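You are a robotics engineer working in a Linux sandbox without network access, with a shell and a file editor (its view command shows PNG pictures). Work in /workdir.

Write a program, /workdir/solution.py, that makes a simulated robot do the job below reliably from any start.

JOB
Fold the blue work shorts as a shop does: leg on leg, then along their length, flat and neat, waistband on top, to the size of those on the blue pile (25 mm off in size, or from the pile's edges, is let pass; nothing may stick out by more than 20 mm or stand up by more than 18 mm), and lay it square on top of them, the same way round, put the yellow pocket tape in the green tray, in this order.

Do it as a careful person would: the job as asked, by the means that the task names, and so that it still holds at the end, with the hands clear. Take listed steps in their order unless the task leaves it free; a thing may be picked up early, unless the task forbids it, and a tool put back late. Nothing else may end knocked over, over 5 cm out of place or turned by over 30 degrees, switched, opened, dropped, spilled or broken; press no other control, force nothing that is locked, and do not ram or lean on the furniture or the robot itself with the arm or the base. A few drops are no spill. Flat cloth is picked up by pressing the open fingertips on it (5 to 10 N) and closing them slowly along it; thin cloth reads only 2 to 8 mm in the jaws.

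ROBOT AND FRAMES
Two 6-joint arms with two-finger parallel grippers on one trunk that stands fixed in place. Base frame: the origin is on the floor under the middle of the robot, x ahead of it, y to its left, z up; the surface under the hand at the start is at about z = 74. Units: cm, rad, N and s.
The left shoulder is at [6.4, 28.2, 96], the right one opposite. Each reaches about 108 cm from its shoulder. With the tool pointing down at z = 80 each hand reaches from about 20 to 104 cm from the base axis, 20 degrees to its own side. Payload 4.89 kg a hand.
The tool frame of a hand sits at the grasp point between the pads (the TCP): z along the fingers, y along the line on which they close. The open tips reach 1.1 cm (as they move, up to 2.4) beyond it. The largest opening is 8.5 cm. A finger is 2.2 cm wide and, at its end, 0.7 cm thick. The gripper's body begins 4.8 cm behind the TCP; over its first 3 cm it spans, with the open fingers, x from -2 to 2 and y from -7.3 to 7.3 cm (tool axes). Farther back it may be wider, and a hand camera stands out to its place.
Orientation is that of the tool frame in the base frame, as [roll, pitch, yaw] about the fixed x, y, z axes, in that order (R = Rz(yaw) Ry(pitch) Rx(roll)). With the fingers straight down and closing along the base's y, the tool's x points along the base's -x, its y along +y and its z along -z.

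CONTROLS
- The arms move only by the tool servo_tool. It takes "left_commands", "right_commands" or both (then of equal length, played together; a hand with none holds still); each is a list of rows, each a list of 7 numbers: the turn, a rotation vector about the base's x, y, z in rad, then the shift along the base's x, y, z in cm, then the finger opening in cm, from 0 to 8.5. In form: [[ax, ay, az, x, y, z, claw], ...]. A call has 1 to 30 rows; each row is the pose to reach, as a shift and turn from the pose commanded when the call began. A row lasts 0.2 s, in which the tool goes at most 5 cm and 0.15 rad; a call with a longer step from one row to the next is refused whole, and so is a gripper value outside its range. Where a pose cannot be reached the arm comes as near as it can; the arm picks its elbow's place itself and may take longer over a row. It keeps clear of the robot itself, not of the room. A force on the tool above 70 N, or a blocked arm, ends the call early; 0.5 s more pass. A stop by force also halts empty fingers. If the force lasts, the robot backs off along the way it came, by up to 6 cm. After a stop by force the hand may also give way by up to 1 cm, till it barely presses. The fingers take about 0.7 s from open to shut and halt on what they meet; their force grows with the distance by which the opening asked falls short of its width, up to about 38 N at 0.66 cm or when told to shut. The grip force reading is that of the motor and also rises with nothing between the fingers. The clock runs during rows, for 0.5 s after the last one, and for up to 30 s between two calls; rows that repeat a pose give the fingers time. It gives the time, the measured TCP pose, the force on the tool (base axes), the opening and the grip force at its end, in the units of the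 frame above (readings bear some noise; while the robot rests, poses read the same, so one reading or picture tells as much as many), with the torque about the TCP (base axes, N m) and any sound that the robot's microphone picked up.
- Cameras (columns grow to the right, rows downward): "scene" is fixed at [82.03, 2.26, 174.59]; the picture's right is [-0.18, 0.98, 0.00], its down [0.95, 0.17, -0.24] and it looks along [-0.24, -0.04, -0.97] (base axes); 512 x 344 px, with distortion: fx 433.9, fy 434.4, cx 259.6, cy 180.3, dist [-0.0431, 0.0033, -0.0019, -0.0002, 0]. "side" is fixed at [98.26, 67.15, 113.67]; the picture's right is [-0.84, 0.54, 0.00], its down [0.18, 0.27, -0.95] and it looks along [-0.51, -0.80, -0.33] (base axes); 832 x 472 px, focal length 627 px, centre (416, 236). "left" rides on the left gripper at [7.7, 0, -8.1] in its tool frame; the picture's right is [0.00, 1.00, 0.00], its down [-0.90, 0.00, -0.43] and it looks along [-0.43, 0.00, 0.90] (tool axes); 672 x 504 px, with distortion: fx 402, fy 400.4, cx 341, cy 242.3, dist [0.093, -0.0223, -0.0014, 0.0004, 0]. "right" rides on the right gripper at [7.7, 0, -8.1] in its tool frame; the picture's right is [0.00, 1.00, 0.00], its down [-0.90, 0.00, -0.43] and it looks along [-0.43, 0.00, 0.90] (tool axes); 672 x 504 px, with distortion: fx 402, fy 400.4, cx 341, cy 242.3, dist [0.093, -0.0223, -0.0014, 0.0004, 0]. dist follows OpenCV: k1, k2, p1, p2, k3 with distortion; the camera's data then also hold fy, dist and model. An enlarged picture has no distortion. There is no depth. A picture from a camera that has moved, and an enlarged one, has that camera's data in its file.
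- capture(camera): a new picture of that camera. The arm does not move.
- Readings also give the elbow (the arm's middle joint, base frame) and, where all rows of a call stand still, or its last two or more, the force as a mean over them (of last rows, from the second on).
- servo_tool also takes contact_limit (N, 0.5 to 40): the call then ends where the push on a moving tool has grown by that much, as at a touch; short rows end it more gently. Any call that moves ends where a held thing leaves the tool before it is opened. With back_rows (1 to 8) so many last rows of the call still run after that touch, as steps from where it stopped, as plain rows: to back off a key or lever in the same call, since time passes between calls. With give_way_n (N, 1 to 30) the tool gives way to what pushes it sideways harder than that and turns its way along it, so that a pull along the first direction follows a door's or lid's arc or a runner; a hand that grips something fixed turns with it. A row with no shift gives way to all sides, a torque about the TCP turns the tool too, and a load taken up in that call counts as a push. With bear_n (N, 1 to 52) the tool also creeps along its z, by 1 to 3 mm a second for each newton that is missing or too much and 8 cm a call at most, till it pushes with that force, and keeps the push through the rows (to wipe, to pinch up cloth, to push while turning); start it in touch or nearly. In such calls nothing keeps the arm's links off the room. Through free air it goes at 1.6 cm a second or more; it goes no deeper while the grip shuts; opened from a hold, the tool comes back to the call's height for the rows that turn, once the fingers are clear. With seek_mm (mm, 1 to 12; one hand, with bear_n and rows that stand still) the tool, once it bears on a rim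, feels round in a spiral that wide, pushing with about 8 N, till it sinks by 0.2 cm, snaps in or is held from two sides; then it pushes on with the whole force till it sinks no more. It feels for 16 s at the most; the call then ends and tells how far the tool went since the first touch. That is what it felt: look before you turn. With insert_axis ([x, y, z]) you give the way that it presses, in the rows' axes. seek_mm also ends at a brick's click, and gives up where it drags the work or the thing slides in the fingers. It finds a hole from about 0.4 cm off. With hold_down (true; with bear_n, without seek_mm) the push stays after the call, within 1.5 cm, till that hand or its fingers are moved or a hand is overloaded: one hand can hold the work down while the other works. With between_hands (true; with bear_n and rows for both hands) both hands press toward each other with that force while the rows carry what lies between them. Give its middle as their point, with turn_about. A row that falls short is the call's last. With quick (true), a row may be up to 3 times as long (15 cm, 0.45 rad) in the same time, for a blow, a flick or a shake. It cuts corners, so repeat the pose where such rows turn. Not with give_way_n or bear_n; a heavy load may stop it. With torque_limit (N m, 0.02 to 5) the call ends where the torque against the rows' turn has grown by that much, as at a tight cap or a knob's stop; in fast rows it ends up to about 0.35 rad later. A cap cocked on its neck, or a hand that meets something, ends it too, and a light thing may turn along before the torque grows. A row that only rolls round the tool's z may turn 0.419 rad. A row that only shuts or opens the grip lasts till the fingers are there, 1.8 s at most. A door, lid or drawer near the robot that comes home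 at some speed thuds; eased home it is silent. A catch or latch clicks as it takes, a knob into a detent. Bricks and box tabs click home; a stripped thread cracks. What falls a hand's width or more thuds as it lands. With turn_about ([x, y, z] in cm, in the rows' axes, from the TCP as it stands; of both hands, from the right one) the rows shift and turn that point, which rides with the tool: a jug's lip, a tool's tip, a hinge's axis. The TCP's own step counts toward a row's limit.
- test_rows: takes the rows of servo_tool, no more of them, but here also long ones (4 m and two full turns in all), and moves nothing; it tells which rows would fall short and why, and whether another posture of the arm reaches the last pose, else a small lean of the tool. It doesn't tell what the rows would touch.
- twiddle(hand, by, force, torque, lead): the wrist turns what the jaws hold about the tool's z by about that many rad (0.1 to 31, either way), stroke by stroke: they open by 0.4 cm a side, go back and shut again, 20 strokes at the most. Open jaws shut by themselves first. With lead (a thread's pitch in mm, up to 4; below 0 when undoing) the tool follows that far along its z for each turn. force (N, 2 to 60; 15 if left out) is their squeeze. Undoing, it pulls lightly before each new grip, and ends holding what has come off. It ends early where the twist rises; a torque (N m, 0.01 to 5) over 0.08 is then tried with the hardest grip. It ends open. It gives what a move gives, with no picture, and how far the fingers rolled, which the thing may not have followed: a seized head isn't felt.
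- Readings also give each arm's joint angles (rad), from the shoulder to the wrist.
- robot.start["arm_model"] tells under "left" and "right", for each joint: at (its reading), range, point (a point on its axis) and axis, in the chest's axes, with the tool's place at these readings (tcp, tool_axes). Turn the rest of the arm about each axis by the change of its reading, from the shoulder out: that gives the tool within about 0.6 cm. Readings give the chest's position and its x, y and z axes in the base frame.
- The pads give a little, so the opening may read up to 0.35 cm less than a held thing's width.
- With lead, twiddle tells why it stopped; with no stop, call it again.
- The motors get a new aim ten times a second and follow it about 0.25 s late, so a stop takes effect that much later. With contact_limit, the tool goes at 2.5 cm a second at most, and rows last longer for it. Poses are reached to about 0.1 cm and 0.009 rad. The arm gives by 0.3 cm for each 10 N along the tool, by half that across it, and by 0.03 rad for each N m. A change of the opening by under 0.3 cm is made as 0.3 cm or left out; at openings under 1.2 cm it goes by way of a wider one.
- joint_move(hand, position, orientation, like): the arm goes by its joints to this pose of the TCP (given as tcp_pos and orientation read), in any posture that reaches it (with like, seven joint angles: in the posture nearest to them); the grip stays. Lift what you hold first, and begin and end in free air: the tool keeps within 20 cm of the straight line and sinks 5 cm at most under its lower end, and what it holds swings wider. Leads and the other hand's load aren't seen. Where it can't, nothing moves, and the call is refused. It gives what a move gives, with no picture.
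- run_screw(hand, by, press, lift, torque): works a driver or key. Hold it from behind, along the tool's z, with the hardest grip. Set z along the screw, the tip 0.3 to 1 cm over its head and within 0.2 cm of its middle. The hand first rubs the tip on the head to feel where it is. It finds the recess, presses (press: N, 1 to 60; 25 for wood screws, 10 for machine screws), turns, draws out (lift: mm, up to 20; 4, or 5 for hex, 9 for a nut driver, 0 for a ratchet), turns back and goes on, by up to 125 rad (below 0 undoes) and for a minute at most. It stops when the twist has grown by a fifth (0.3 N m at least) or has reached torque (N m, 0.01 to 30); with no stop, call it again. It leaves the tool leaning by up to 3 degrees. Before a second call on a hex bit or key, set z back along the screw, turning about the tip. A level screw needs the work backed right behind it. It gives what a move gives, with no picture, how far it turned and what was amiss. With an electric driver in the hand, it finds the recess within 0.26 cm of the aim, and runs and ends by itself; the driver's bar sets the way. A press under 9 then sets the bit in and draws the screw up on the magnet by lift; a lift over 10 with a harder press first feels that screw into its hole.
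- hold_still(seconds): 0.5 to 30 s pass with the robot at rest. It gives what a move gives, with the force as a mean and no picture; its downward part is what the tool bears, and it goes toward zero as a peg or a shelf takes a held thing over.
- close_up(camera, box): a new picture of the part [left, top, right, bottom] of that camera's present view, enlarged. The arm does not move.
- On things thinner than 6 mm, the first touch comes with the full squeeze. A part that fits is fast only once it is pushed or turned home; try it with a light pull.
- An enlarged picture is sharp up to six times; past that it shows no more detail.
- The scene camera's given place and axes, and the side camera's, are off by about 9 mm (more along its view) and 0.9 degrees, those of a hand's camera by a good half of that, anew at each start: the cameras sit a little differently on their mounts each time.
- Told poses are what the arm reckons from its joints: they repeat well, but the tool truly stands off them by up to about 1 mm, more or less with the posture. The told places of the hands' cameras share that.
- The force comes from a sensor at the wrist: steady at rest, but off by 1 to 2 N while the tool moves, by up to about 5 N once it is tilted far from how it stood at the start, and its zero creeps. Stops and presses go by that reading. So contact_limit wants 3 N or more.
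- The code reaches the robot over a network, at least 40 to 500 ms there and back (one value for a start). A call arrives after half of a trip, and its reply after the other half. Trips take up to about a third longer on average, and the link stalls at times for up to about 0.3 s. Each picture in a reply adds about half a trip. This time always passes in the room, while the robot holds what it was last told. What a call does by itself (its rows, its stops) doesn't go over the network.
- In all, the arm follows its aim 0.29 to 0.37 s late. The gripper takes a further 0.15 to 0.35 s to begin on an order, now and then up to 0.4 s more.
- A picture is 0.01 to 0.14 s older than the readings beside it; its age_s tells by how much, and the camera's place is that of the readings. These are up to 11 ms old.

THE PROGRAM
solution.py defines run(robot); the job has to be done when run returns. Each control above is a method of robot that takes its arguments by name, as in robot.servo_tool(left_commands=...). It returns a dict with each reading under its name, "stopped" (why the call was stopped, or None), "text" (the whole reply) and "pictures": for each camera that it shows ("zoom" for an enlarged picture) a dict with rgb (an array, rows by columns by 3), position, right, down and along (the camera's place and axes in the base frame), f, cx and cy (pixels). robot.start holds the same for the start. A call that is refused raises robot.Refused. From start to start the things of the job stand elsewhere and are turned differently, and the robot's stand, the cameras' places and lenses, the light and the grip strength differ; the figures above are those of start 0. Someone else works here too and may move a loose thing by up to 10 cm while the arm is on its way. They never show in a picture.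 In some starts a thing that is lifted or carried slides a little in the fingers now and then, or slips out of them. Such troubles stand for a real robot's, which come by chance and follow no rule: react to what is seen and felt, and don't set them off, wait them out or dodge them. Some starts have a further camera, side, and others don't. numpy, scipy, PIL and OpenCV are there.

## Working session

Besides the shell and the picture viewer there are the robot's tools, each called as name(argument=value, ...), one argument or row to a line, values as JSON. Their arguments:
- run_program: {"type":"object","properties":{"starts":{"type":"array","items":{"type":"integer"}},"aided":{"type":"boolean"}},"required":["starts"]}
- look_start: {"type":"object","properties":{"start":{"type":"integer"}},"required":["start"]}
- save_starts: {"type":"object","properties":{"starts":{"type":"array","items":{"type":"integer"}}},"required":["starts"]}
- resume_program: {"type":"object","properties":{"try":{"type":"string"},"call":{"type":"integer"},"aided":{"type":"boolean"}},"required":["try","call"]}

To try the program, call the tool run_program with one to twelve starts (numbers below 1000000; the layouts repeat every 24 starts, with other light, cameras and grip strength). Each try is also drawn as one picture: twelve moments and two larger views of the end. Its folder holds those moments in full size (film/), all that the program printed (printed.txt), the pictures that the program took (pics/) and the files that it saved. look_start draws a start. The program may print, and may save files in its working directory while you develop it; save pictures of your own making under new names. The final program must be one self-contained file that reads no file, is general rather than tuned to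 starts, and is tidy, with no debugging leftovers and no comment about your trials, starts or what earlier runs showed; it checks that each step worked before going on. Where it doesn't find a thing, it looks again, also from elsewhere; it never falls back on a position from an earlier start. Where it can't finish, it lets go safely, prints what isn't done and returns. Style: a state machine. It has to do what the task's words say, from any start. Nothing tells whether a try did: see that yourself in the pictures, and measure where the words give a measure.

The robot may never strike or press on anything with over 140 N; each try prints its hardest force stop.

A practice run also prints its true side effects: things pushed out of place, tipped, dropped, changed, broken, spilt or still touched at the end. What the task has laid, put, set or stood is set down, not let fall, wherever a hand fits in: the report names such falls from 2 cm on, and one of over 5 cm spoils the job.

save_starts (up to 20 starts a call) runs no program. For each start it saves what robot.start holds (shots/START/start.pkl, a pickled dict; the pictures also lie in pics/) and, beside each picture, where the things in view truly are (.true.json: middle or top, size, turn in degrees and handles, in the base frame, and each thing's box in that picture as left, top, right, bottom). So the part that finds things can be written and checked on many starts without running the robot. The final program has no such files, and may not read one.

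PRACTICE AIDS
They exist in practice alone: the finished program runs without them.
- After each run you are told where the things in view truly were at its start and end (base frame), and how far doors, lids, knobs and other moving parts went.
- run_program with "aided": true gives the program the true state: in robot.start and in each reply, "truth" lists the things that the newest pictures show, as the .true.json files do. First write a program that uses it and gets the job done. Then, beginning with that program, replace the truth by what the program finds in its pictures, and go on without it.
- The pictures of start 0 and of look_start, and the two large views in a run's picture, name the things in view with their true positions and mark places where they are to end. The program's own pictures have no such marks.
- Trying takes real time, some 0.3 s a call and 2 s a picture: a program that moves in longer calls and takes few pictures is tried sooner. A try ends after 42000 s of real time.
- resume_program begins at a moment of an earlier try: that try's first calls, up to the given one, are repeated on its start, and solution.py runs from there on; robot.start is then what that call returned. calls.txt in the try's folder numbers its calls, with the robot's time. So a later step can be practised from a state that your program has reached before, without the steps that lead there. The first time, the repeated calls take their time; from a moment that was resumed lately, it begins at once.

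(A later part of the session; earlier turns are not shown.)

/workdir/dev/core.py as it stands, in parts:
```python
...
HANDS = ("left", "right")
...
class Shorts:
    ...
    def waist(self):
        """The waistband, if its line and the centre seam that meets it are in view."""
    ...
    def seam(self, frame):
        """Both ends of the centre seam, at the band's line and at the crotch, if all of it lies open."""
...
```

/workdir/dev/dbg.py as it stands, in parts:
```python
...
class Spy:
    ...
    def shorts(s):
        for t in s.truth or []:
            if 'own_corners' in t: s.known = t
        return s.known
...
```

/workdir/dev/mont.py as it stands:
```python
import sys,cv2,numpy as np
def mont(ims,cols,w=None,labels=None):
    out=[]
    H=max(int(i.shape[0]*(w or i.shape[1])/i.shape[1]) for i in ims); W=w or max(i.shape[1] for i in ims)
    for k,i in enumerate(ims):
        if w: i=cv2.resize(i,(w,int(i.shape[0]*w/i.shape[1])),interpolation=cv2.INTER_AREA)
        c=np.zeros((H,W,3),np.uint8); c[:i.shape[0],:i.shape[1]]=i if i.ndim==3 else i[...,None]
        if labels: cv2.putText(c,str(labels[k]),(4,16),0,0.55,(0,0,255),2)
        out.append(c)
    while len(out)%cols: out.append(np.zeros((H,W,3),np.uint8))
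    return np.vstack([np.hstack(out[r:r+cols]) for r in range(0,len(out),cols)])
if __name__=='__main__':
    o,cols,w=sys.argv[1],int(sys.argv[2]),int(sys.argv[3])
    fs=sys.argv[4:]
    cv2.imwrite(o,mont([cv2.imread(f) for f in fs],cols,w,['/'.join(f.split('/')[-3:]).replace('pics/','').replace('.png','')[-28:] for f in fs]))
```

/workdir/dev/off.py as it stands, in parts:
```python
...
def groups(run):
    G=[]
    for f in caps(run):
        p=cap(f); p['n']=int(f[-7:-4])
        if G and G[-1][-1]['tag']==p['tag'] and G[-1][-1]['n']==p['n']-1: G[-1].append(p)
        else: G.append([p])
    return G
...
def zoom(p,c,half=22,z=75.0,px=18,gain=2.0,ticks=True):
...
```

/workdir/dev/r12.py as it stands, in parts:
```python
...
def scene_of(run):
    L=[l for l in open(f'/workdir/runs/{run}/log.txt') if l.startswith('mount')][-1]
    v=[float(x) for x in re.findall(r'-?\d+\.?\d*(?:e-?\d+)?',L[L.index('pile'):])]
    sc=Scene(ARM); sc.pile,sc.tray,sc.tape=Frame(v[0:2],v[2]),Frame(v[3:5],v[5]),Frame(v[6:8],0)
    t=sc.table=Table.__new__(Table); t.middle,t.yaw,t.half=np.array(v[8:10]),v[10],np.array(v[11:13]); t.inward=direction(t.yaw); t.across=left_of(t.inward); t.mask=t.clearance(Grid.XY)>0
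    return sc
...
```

View /tmp/a.png

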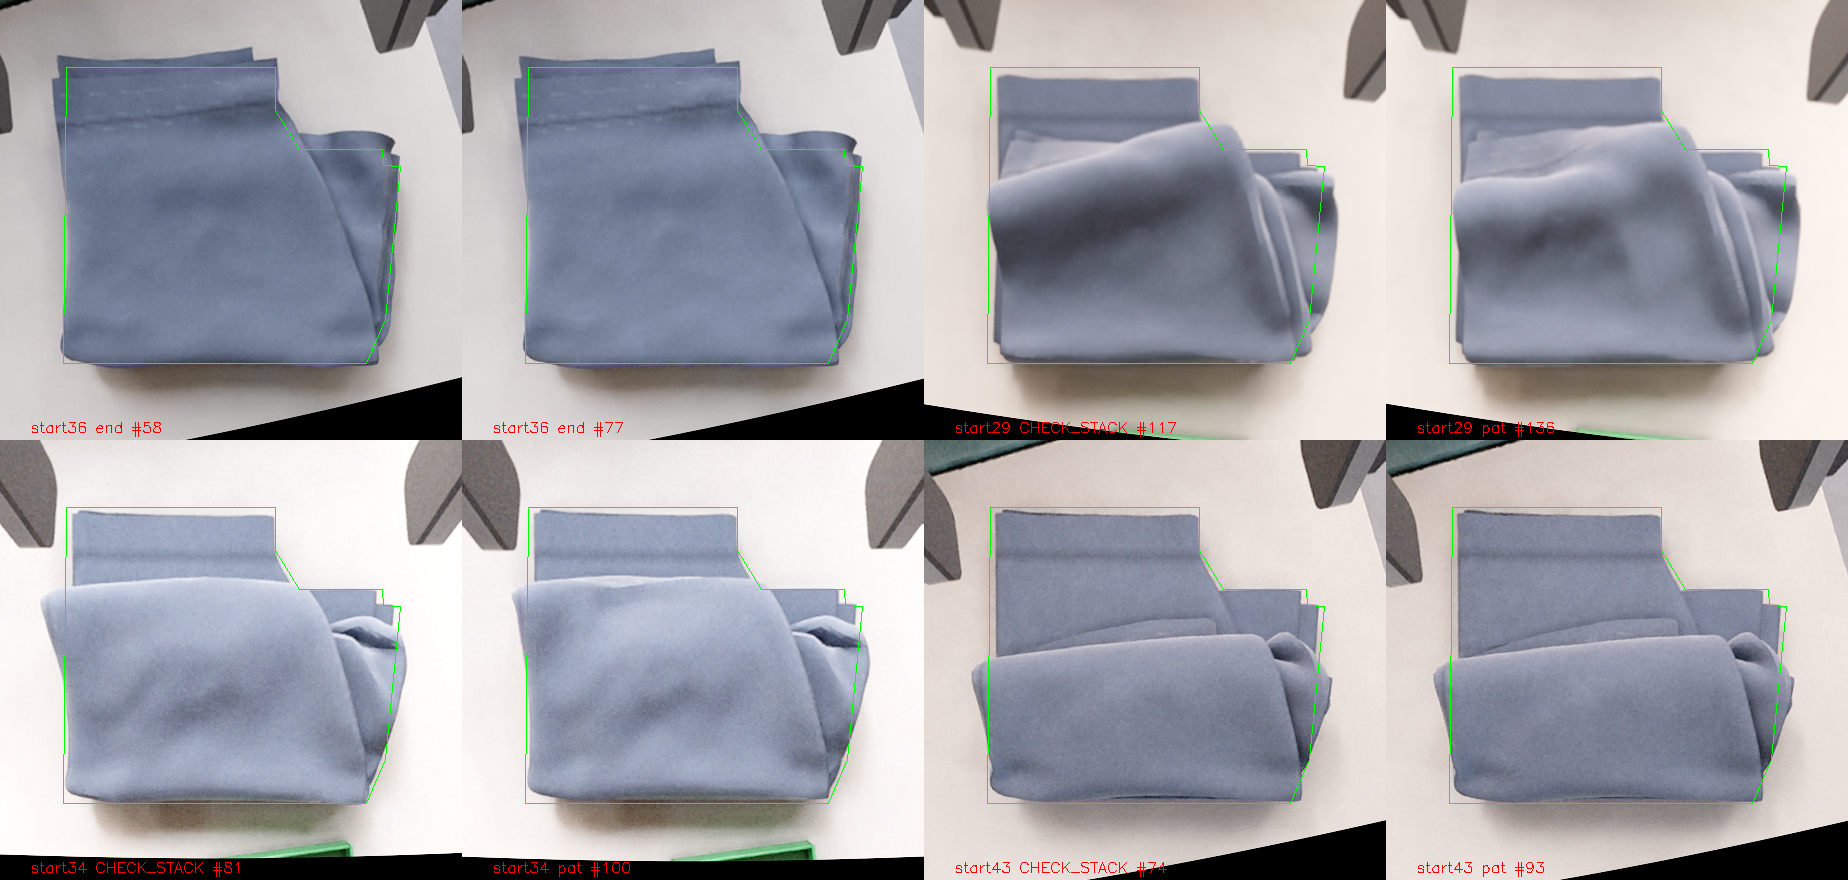

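```bash
cd /workdir; grep -B9 -A3 "left the tool" runs/011_start47/log.txt | cut -c1-260 | head -30; echo; grep -B5 -A1 "left the tool" runs/011_start25/log.txt | cut -c1-260 | head -12; grep -h "contact_limit" runs/011_start47/calls.txt | cut -c1-200 | head -5; head -c 1500 runs/011_start47/calls.txt; grep -h -A0 "changed by as much" runs/011_start*/log.txt | sed 's/stopped in row/row/; s/the force on the tool changed by as much as was asked; the commanded pose now li//' | cut -c1-170
```

```text
  #31 rows 12 wall 992 t 66.7  R [74.8  4.1 76.8] F[-1.2 -0.6  6.6] o0.64
       own [[75.5, 41.1, 84.0], [70.5, 6.8, 74.2], [78.1, 12.3, 74.1], [81.5, 18.5, 74.1]] neck [87.3, 9.4, 74.3] top 100.4 open 0.29
  #32 rows 2 wall 1038 t 68.0  R [74.6  4.1 80.3] F[ 0.3  0.  -0.7] o0.59
       own [[75.5, 41.1, 83.9], [71.5, 6.8, 74.2], [78.1, 12.3, 74.1], [81.5, 18.5, 74.1]] neck [87.3, 9.4, 74.3] top 100.4 open 0.29
== SPREAD
  #33 rows 7 wall 1136 t 71.2  L [ 83.6  29.2 117.1] F[-0.8  0.4 -3.1] o0.48 R [ 84.4  -8.2 117.2] F[-1.1  0.4 -1. ] o0.55
       own [[83.7, 36.0, 101.8], [84.9, -7.0, 108.8], [90.9, -3.7, 78.8], [87.4, 30.2, 74.4]] neck [88.3, 13.5, 75.6] top 117.0 open 0.16
  #34 rows 17 wall 1231 t 74.6 stopped in row 7 (right hand): the force on the tool changed by as much as was asked; the commanded pose now l L [ 83.5  34.1 117.1] F[-0.8 -2.2 -2.4] o0.53 R [ 84.5 -13.3 117.3] F[-0.8  3.  -1.1] o0.55
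       own [[86.1, 41.4, 101.5], [84.9, -11.4, 108.8], [86.4, 1.9, 81.8], [85.9, 22.1, 77.8]] neck [87.4, 15.9, 82.2] top 117.0 open 0.16
  #35 rows 24 wall 1305 t 77.2 stopped in row 8 (right hand): the held thing left the tool; the commanded pose is now the measured one L [ 93.5  33.6 106.4] F[-0.8  1.4 -2.1] o0.48 R [ 94.  -12.4 105.9] F[-2.7 -0.2  0.1] o0.00
     ! stopped in row 8 (right hand): the held thing left the tool; the commanded pose is now the measured one
       own [[92.2, 40.9, 92.2], [101.1, 8.0, 74.6], [109.4, 15.7, 74.4], [112.8, 32.8, 74.4]] neck [115.2, 27.1, 74.9] top 106.7 open 0.25
TROUBLE Trouble('stopped in row 8 (right hand): the held thing left the tool; the commanded pose is now the measured one')
== trouble
  #36 capture scene trouble
  #37 capture side trouble

TROUBLE Trouble('an arm fell short')
== trouble
  #79 capture scene trouble
  #80 capture side trouble
== TAKE_TAIL
  #81 rows 30 wall 3460 t 194.7 stopped in row 18 (left hand): the held thing left the tool; the commanded pose is now the measured one L [ 86.7  11.9 112.3] F[ 0.3 -0.1  0.5] o0.00 R [ 44. -46. 116.] F[0.1 0.6 0.4] o8.50
     ! stopped in row 18 (left hand): the held thing left the tool; the commanded pose is now the measured one
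       own [[63.2, 36.7, 74.5], [60.6, -14.3, 74.4], [89.6, -3.0, 74.6], [95.7, 18.7, 74.4]] neck [93.1, 14.6, 75.5] top 79.1 open 0.61
TROUBLE Trouble('stopped in row 18 (left hand): the held thing left the tool; the commanded pose is now the measured one')
== trouble
1 2.7 s servo_tool
2 3.1 s capture
3 3.7 s capture
4 6.2 s servo_tool
5 6.7 s capture
6 7.2 s capture
7 10.3 s servo_tool
8 10.7 s capture
9 11.2 s capture
10 13.9 s servo_tool
11 14.3 s capture
12 14.8 s capture
13 17.8 s servo_tool
14 18.2 s capture
15 20.2 s servo_tool
16 23.0 s servo_tool
17 24.9 s servo_tool
18 29.1 s servo_tool
19 30.7 s servo_tool
20 32.8 s servo_tool
21 35.6 s servo_tool
22 35.9 s capture
23 36.5 s capture
24 39.4 s servo_tool
25 43.2 s servo_tool
26 45.1 s servo_tool
27 52.1 s servo_tool
28 54.6 s servo_tool
29 55.0 s capture
30 57.6 s servo_tool
31 66.7 s servo_tool
32 68.0 s servo_tool
33 71.2 s servo_tool
34 74.6 s servo_tool
35 77.2 s servo_tool
36 77.5 s capture
37 78.0 s capture
38 80.7 s servo_tool
39 81.1 s capture
40 81.7 s capture
41 84.8 s servo_tool
42 94.0 s servo_tool
43 96.0 s servo_tool
44 104.0 s servo_tool
45 107.7 s servo_tool
46 108.1 s capture
47 111.0 s servo_tool
48 116.2 s servo_tool
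49 117.5 s servo_tool
50 120.0 s servo_tool
51 122.9 s servo_tool
52 129.0 s servo_tool
53 131.4 s servo_tool
54 131.7 s capture
55 132.3 s capture
56 135.9 s servo_tool
57 145.2 s servo_tool
58 147.4 s servo_tool
59 150.9 s servo_tool
60 154.7 s servo_tool
61 161.7 s servo_tool
62 164.1 s servo_tool
63 164.5 s capture
64 165.0 s capture
65 168.2 s servo_tool
66 177.5 s servo_tool
67 179.7 s servo_tool
68 185.1 s servo_tool
69 187.6 s servo_tool
70 195.1 s servo_tool
71 197.7 s servo_tool
72 198.0 s capture
73 198.6 s capture
74 202.2 s servo_tool  #19 rows 3 wall 89 t 27.3 row 3 (left hand):  L [ 56.5 -26.5  76.5] F[ 0.5 -0.1  0.6] o5.11
--
  #34 rows 16 wall 1277 t 74.2 row 4 (right hand): the force on the tool changed by as much as was asked; the commanded pose now l L [ 78.   30.1 117.2] F[ 0.9 -3.9  0.5]
--
  #91 rows 26 wall 4052 t 217.6 row 3 (left hand):  L [ 78.   18.9 117.1] F[ 0.9 -1.5  0. ] o0.66 R [ 77.9  -2.8 117.2] F[-0.9  0.9 -0.4] o0.63
--
  #34 rows 16 wall 1028 t 63.2 row 5 (left hand):  L [ 85.2  40.  117.2] F[ 0.4 -2.9 -1.5] o0.55 R [ 84.7  -4.4 117.2] F[ 1.7  2.4 -1.7] o0.72
--
  #70 rows 9 wall 2677 t 139.2 row 5 (right hand): the force on the tool changed by as much as was asked; the commanded pose now l L [ 85.3  47.5 117.1] F[ 0.6 -2.7 -1. ]
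--
  #148 rows 8 wall 6413 t 315.2 row 8 (right hand): the force on the tool changed by as much as was asked; the commanded pose now l R [ 65.5 -36.   76.9] F[ 0.6  0.  -0.1
--
  #19 rows 3 wall 79 t 23.3 row 2 (right hand): the force on the tool changed by as much as was asked; the commanded pose now l R [ 57.5 -26.5  77.9] F[-0.1  0.   0.3] o4
--
  #34 rows 17 wall 1024 t 60.4 row 5 (left hand):  L [ 80.   30.  117.2] F[-0.5 -2.9  0.5] o0.60 R [ 80.  -14.  117.3] F[-0.1  3.2 -2.1] o0.68
--
  #43 rows 10 wall 1651 t 84.3 row 5 (left hand):  L [ 80.1  37.  117.2] F[ 0.1 -2.1  0.3] o0.23 R [ 80.  -21.  117.1] F[-0.7  3.2 -1.8] o0.39
--
  #112 rows 8 wall 4849 t 224.0 row 8 (right hand): the force on the tool changed by as much as was asked; the commanded pose now l R [ 60.8 -41.3  76.9] F[0.  0.4 0.5] o
--
  #19 rows 3 wall 83 t 24.3 row 3 (left hand):  L [ 53.  -21.5  76.6] F[-0.2  0.   0.8] o4.72
--
  #34 rows 17 wall 1127 t 64.5 row 5 (left hand):  L [ 76.   36.  117.2] F[ 0.1 -3.9 -1.1] o0.47 R [ 76.   -7.9 117.1] F[ 1.1  4.9 -0.9] o0.59
--
  #45 rows 11 wall 1928 t 96.3 row 6 (right hand): the force on the tool changed by as much as was asked; the commanded pose now l L [ 76.   42.7 117. ] F[ 1.2 -4.  -0.9]
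--
  #56 rows 6 wall 2759 t 130.3 row 5 (right hand): the force on the tool changed by as much as was asked; the commanded pose now l L [ 37.   27.  125.1] F[-0.1 -2.  -1.2]
--
  #81 rows 12 wall 4294 t 194.0 row 4 (right hand): the force on the tool changed by as much as was asked; the commanded pose now l L [ 76.   40.2 117.1] F[ 0.5 -3.7 -1.3
--
  #92 rows 16 wall 5025 t 227.7 row 10 (right hand): the force on the tool changed by as much as was asked; the commanded pose now  L [ 76.   42.  117.1] F[ 1.2 -3.4 -1. 
--
  #103 rows 7 wall 5944 t 263.0 row 5 (left hand):  L [ 37.   26.9 125. ] F[ 0.5 -2.  -1.3] o0.39 R [ 37.  -7. 125.] F[-0.5  1.9 -1.2] o0.97
--
  #34 rows 16 wall 1005 t 64.6 row 5 (left hand):  L [ 73.9  36.6 117.1] F[-1.8 -4.2 -2.7] o0.69 R [ 74.1  -8.3 117.1] F[ 1.3  3.7 -2.2] o0.40
--
  #105 rows 7 wall 4252 t 220.2 row 7 (right hand): the force on the tool changed by as much as was asked; the commanded pose now l R [ 55.5 -36.4  76.9] F[ 0.6 -0.4  0.3
--
  #34 rows 17 wall 1231 t 74.6 row 7 (right hand): the force on the tool changed by as much as was asked; the commanded pose now l L [ 83.5  34.1 117.1] F[-0.8 -2.2 -2.4]
--
  #51 rows 12 wall 2529 t 122.9 row 6 (left hand):  L [ 83.5  38.1 117.2] F[-1.  -2.4 -1.6] o0.33 R [ 84.5 -17.2 117.2] F[-1.2  2.7 -1.4] o0.59
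--
  #60 rows 9 wall 3254 t 154.7 row 8 (left hand):  L [ 83.4  42.9 117.1] F[-1.1 -2.3 -2.6] o0.40 R [ 84.6 -21.8 117.1] F[-1.2  3.5 -0.8] o0.24
--
  #69 rows 7 wall 4093 t 187.6 row 5 (left hand):  L [ 34.7  21.4 125. ] F[ 0.1 -0.2 -0.9] o0.29 R [ 37.7 -12.  125. ] F[ 0.2  0.7 -1. ] o0.59
```

```bash
cd /workdir/dev; ls ../shots/6 ../shots/6/pics; python3 -c "
import cv2,glob
from mont import mont
ims=[]
for n in (6,21,7,2):
    for c in ('scene','side'):
        f=glob.glob(f'../shots/{n}/pics/*{c}.png')
        if f:
            im=cv2.imread(f[0]); cv2.putText(im,str(n),(10,30),0,1,(0,0,255),2); ims.append(im)
cv2.imwrite('/tmp/a.png',mont(ims,4,480))"
```

```text
../shots/6:
pics
start.pkl

../shots/6/pics:
000_left.json
000_left.png
000_left.true.json
000_right.json
000_right.png
000_right.true.json
000_scene.json
000_scene.png
000_scene.true.json
000_side.json
000_side.png
000_side.true.json
```

View /tmp/a.png

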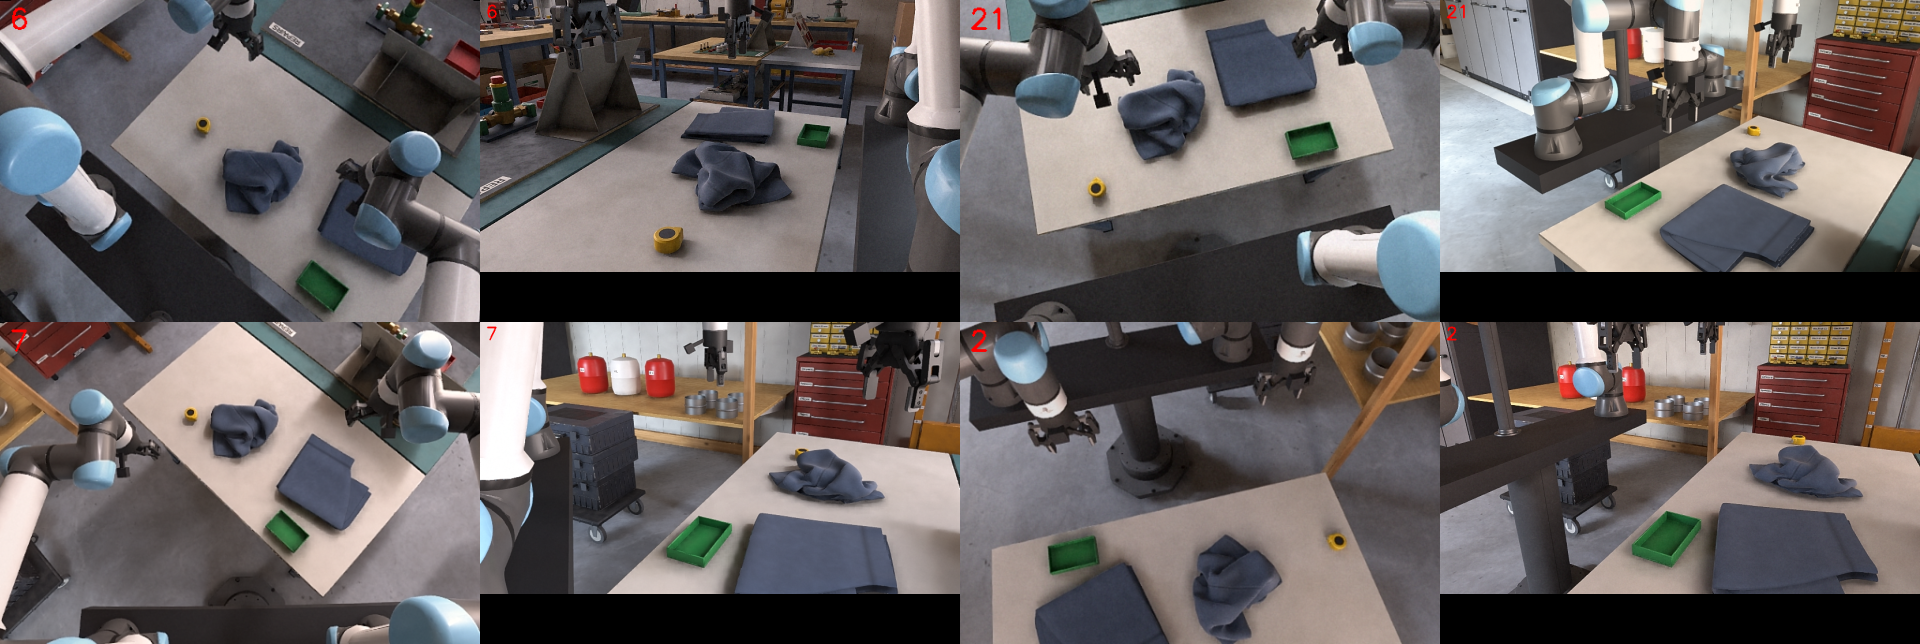

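```bash
cd /workdir/dev; cat > r16.py <<'E'
from r12 import *
ims=[]
for r,n in (('011_start47',72),('011_start36',61),('011_start29',73),('011_start34',46)):
    sc=scene_of(r)
    for g in groups(r):
        if g[0]['n']!=n: continue
        ps=[p for p in g if p['camera'] in HANDS]; sh=sc.shorts(ps); w=sh.waist(); print(r,w.seam,[t['neck'] for t in ps[0]['truth'] if 'neck' in t])
        c=(w.seam[0]+w.seam[1])/2+(2,0)
        for p in ps:
            k=16; H=(19,7); im=zoom(p,c,H,74.4,k,2.0); im=cv2.normalize(cv2.cvtColor(im,cv2.COLOR_BGR2GRAY).clip(60,190),None,0,255,cv2.NORM_MINMAX); im=cv2.cvtColor(im,cv2.COLOR_GRAY2BGR)
            px=lambda q:(int((c[1]+H[1]-q[1])*k),int((c[0]+H[0]-q[0])*k))
            for q in w.seam: cv2.circle(im,px(q),4,(0,0,255),1)
            for t in p['truth']:
                if 'neck' in t: cv2.circle(im,px(t['neck']),4,(0,255,0),-1)
            ims.append(im)
cv2.imwrite('/tmp/a.png',np.hstack(ims))
E
python3 r16.py
```

```text
011_start47 (array([95.1, 10.1]), array([72.1,  6.3])) [[100.5, 9.2, 74.2]]
011_start36 (array([93.3, 10.2]), array([70.4, 10.4])) [[98.9, 9.7, 74.3]]
011_start29 (array([87.9,  7.7]), array([66.6, 13. ])) [[93.7, 5.8, 74.4]]
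011_start34 (array([85.,  2.]), array([62.6,  5.9])) [[91.1, -0.2, 74.4]]
```

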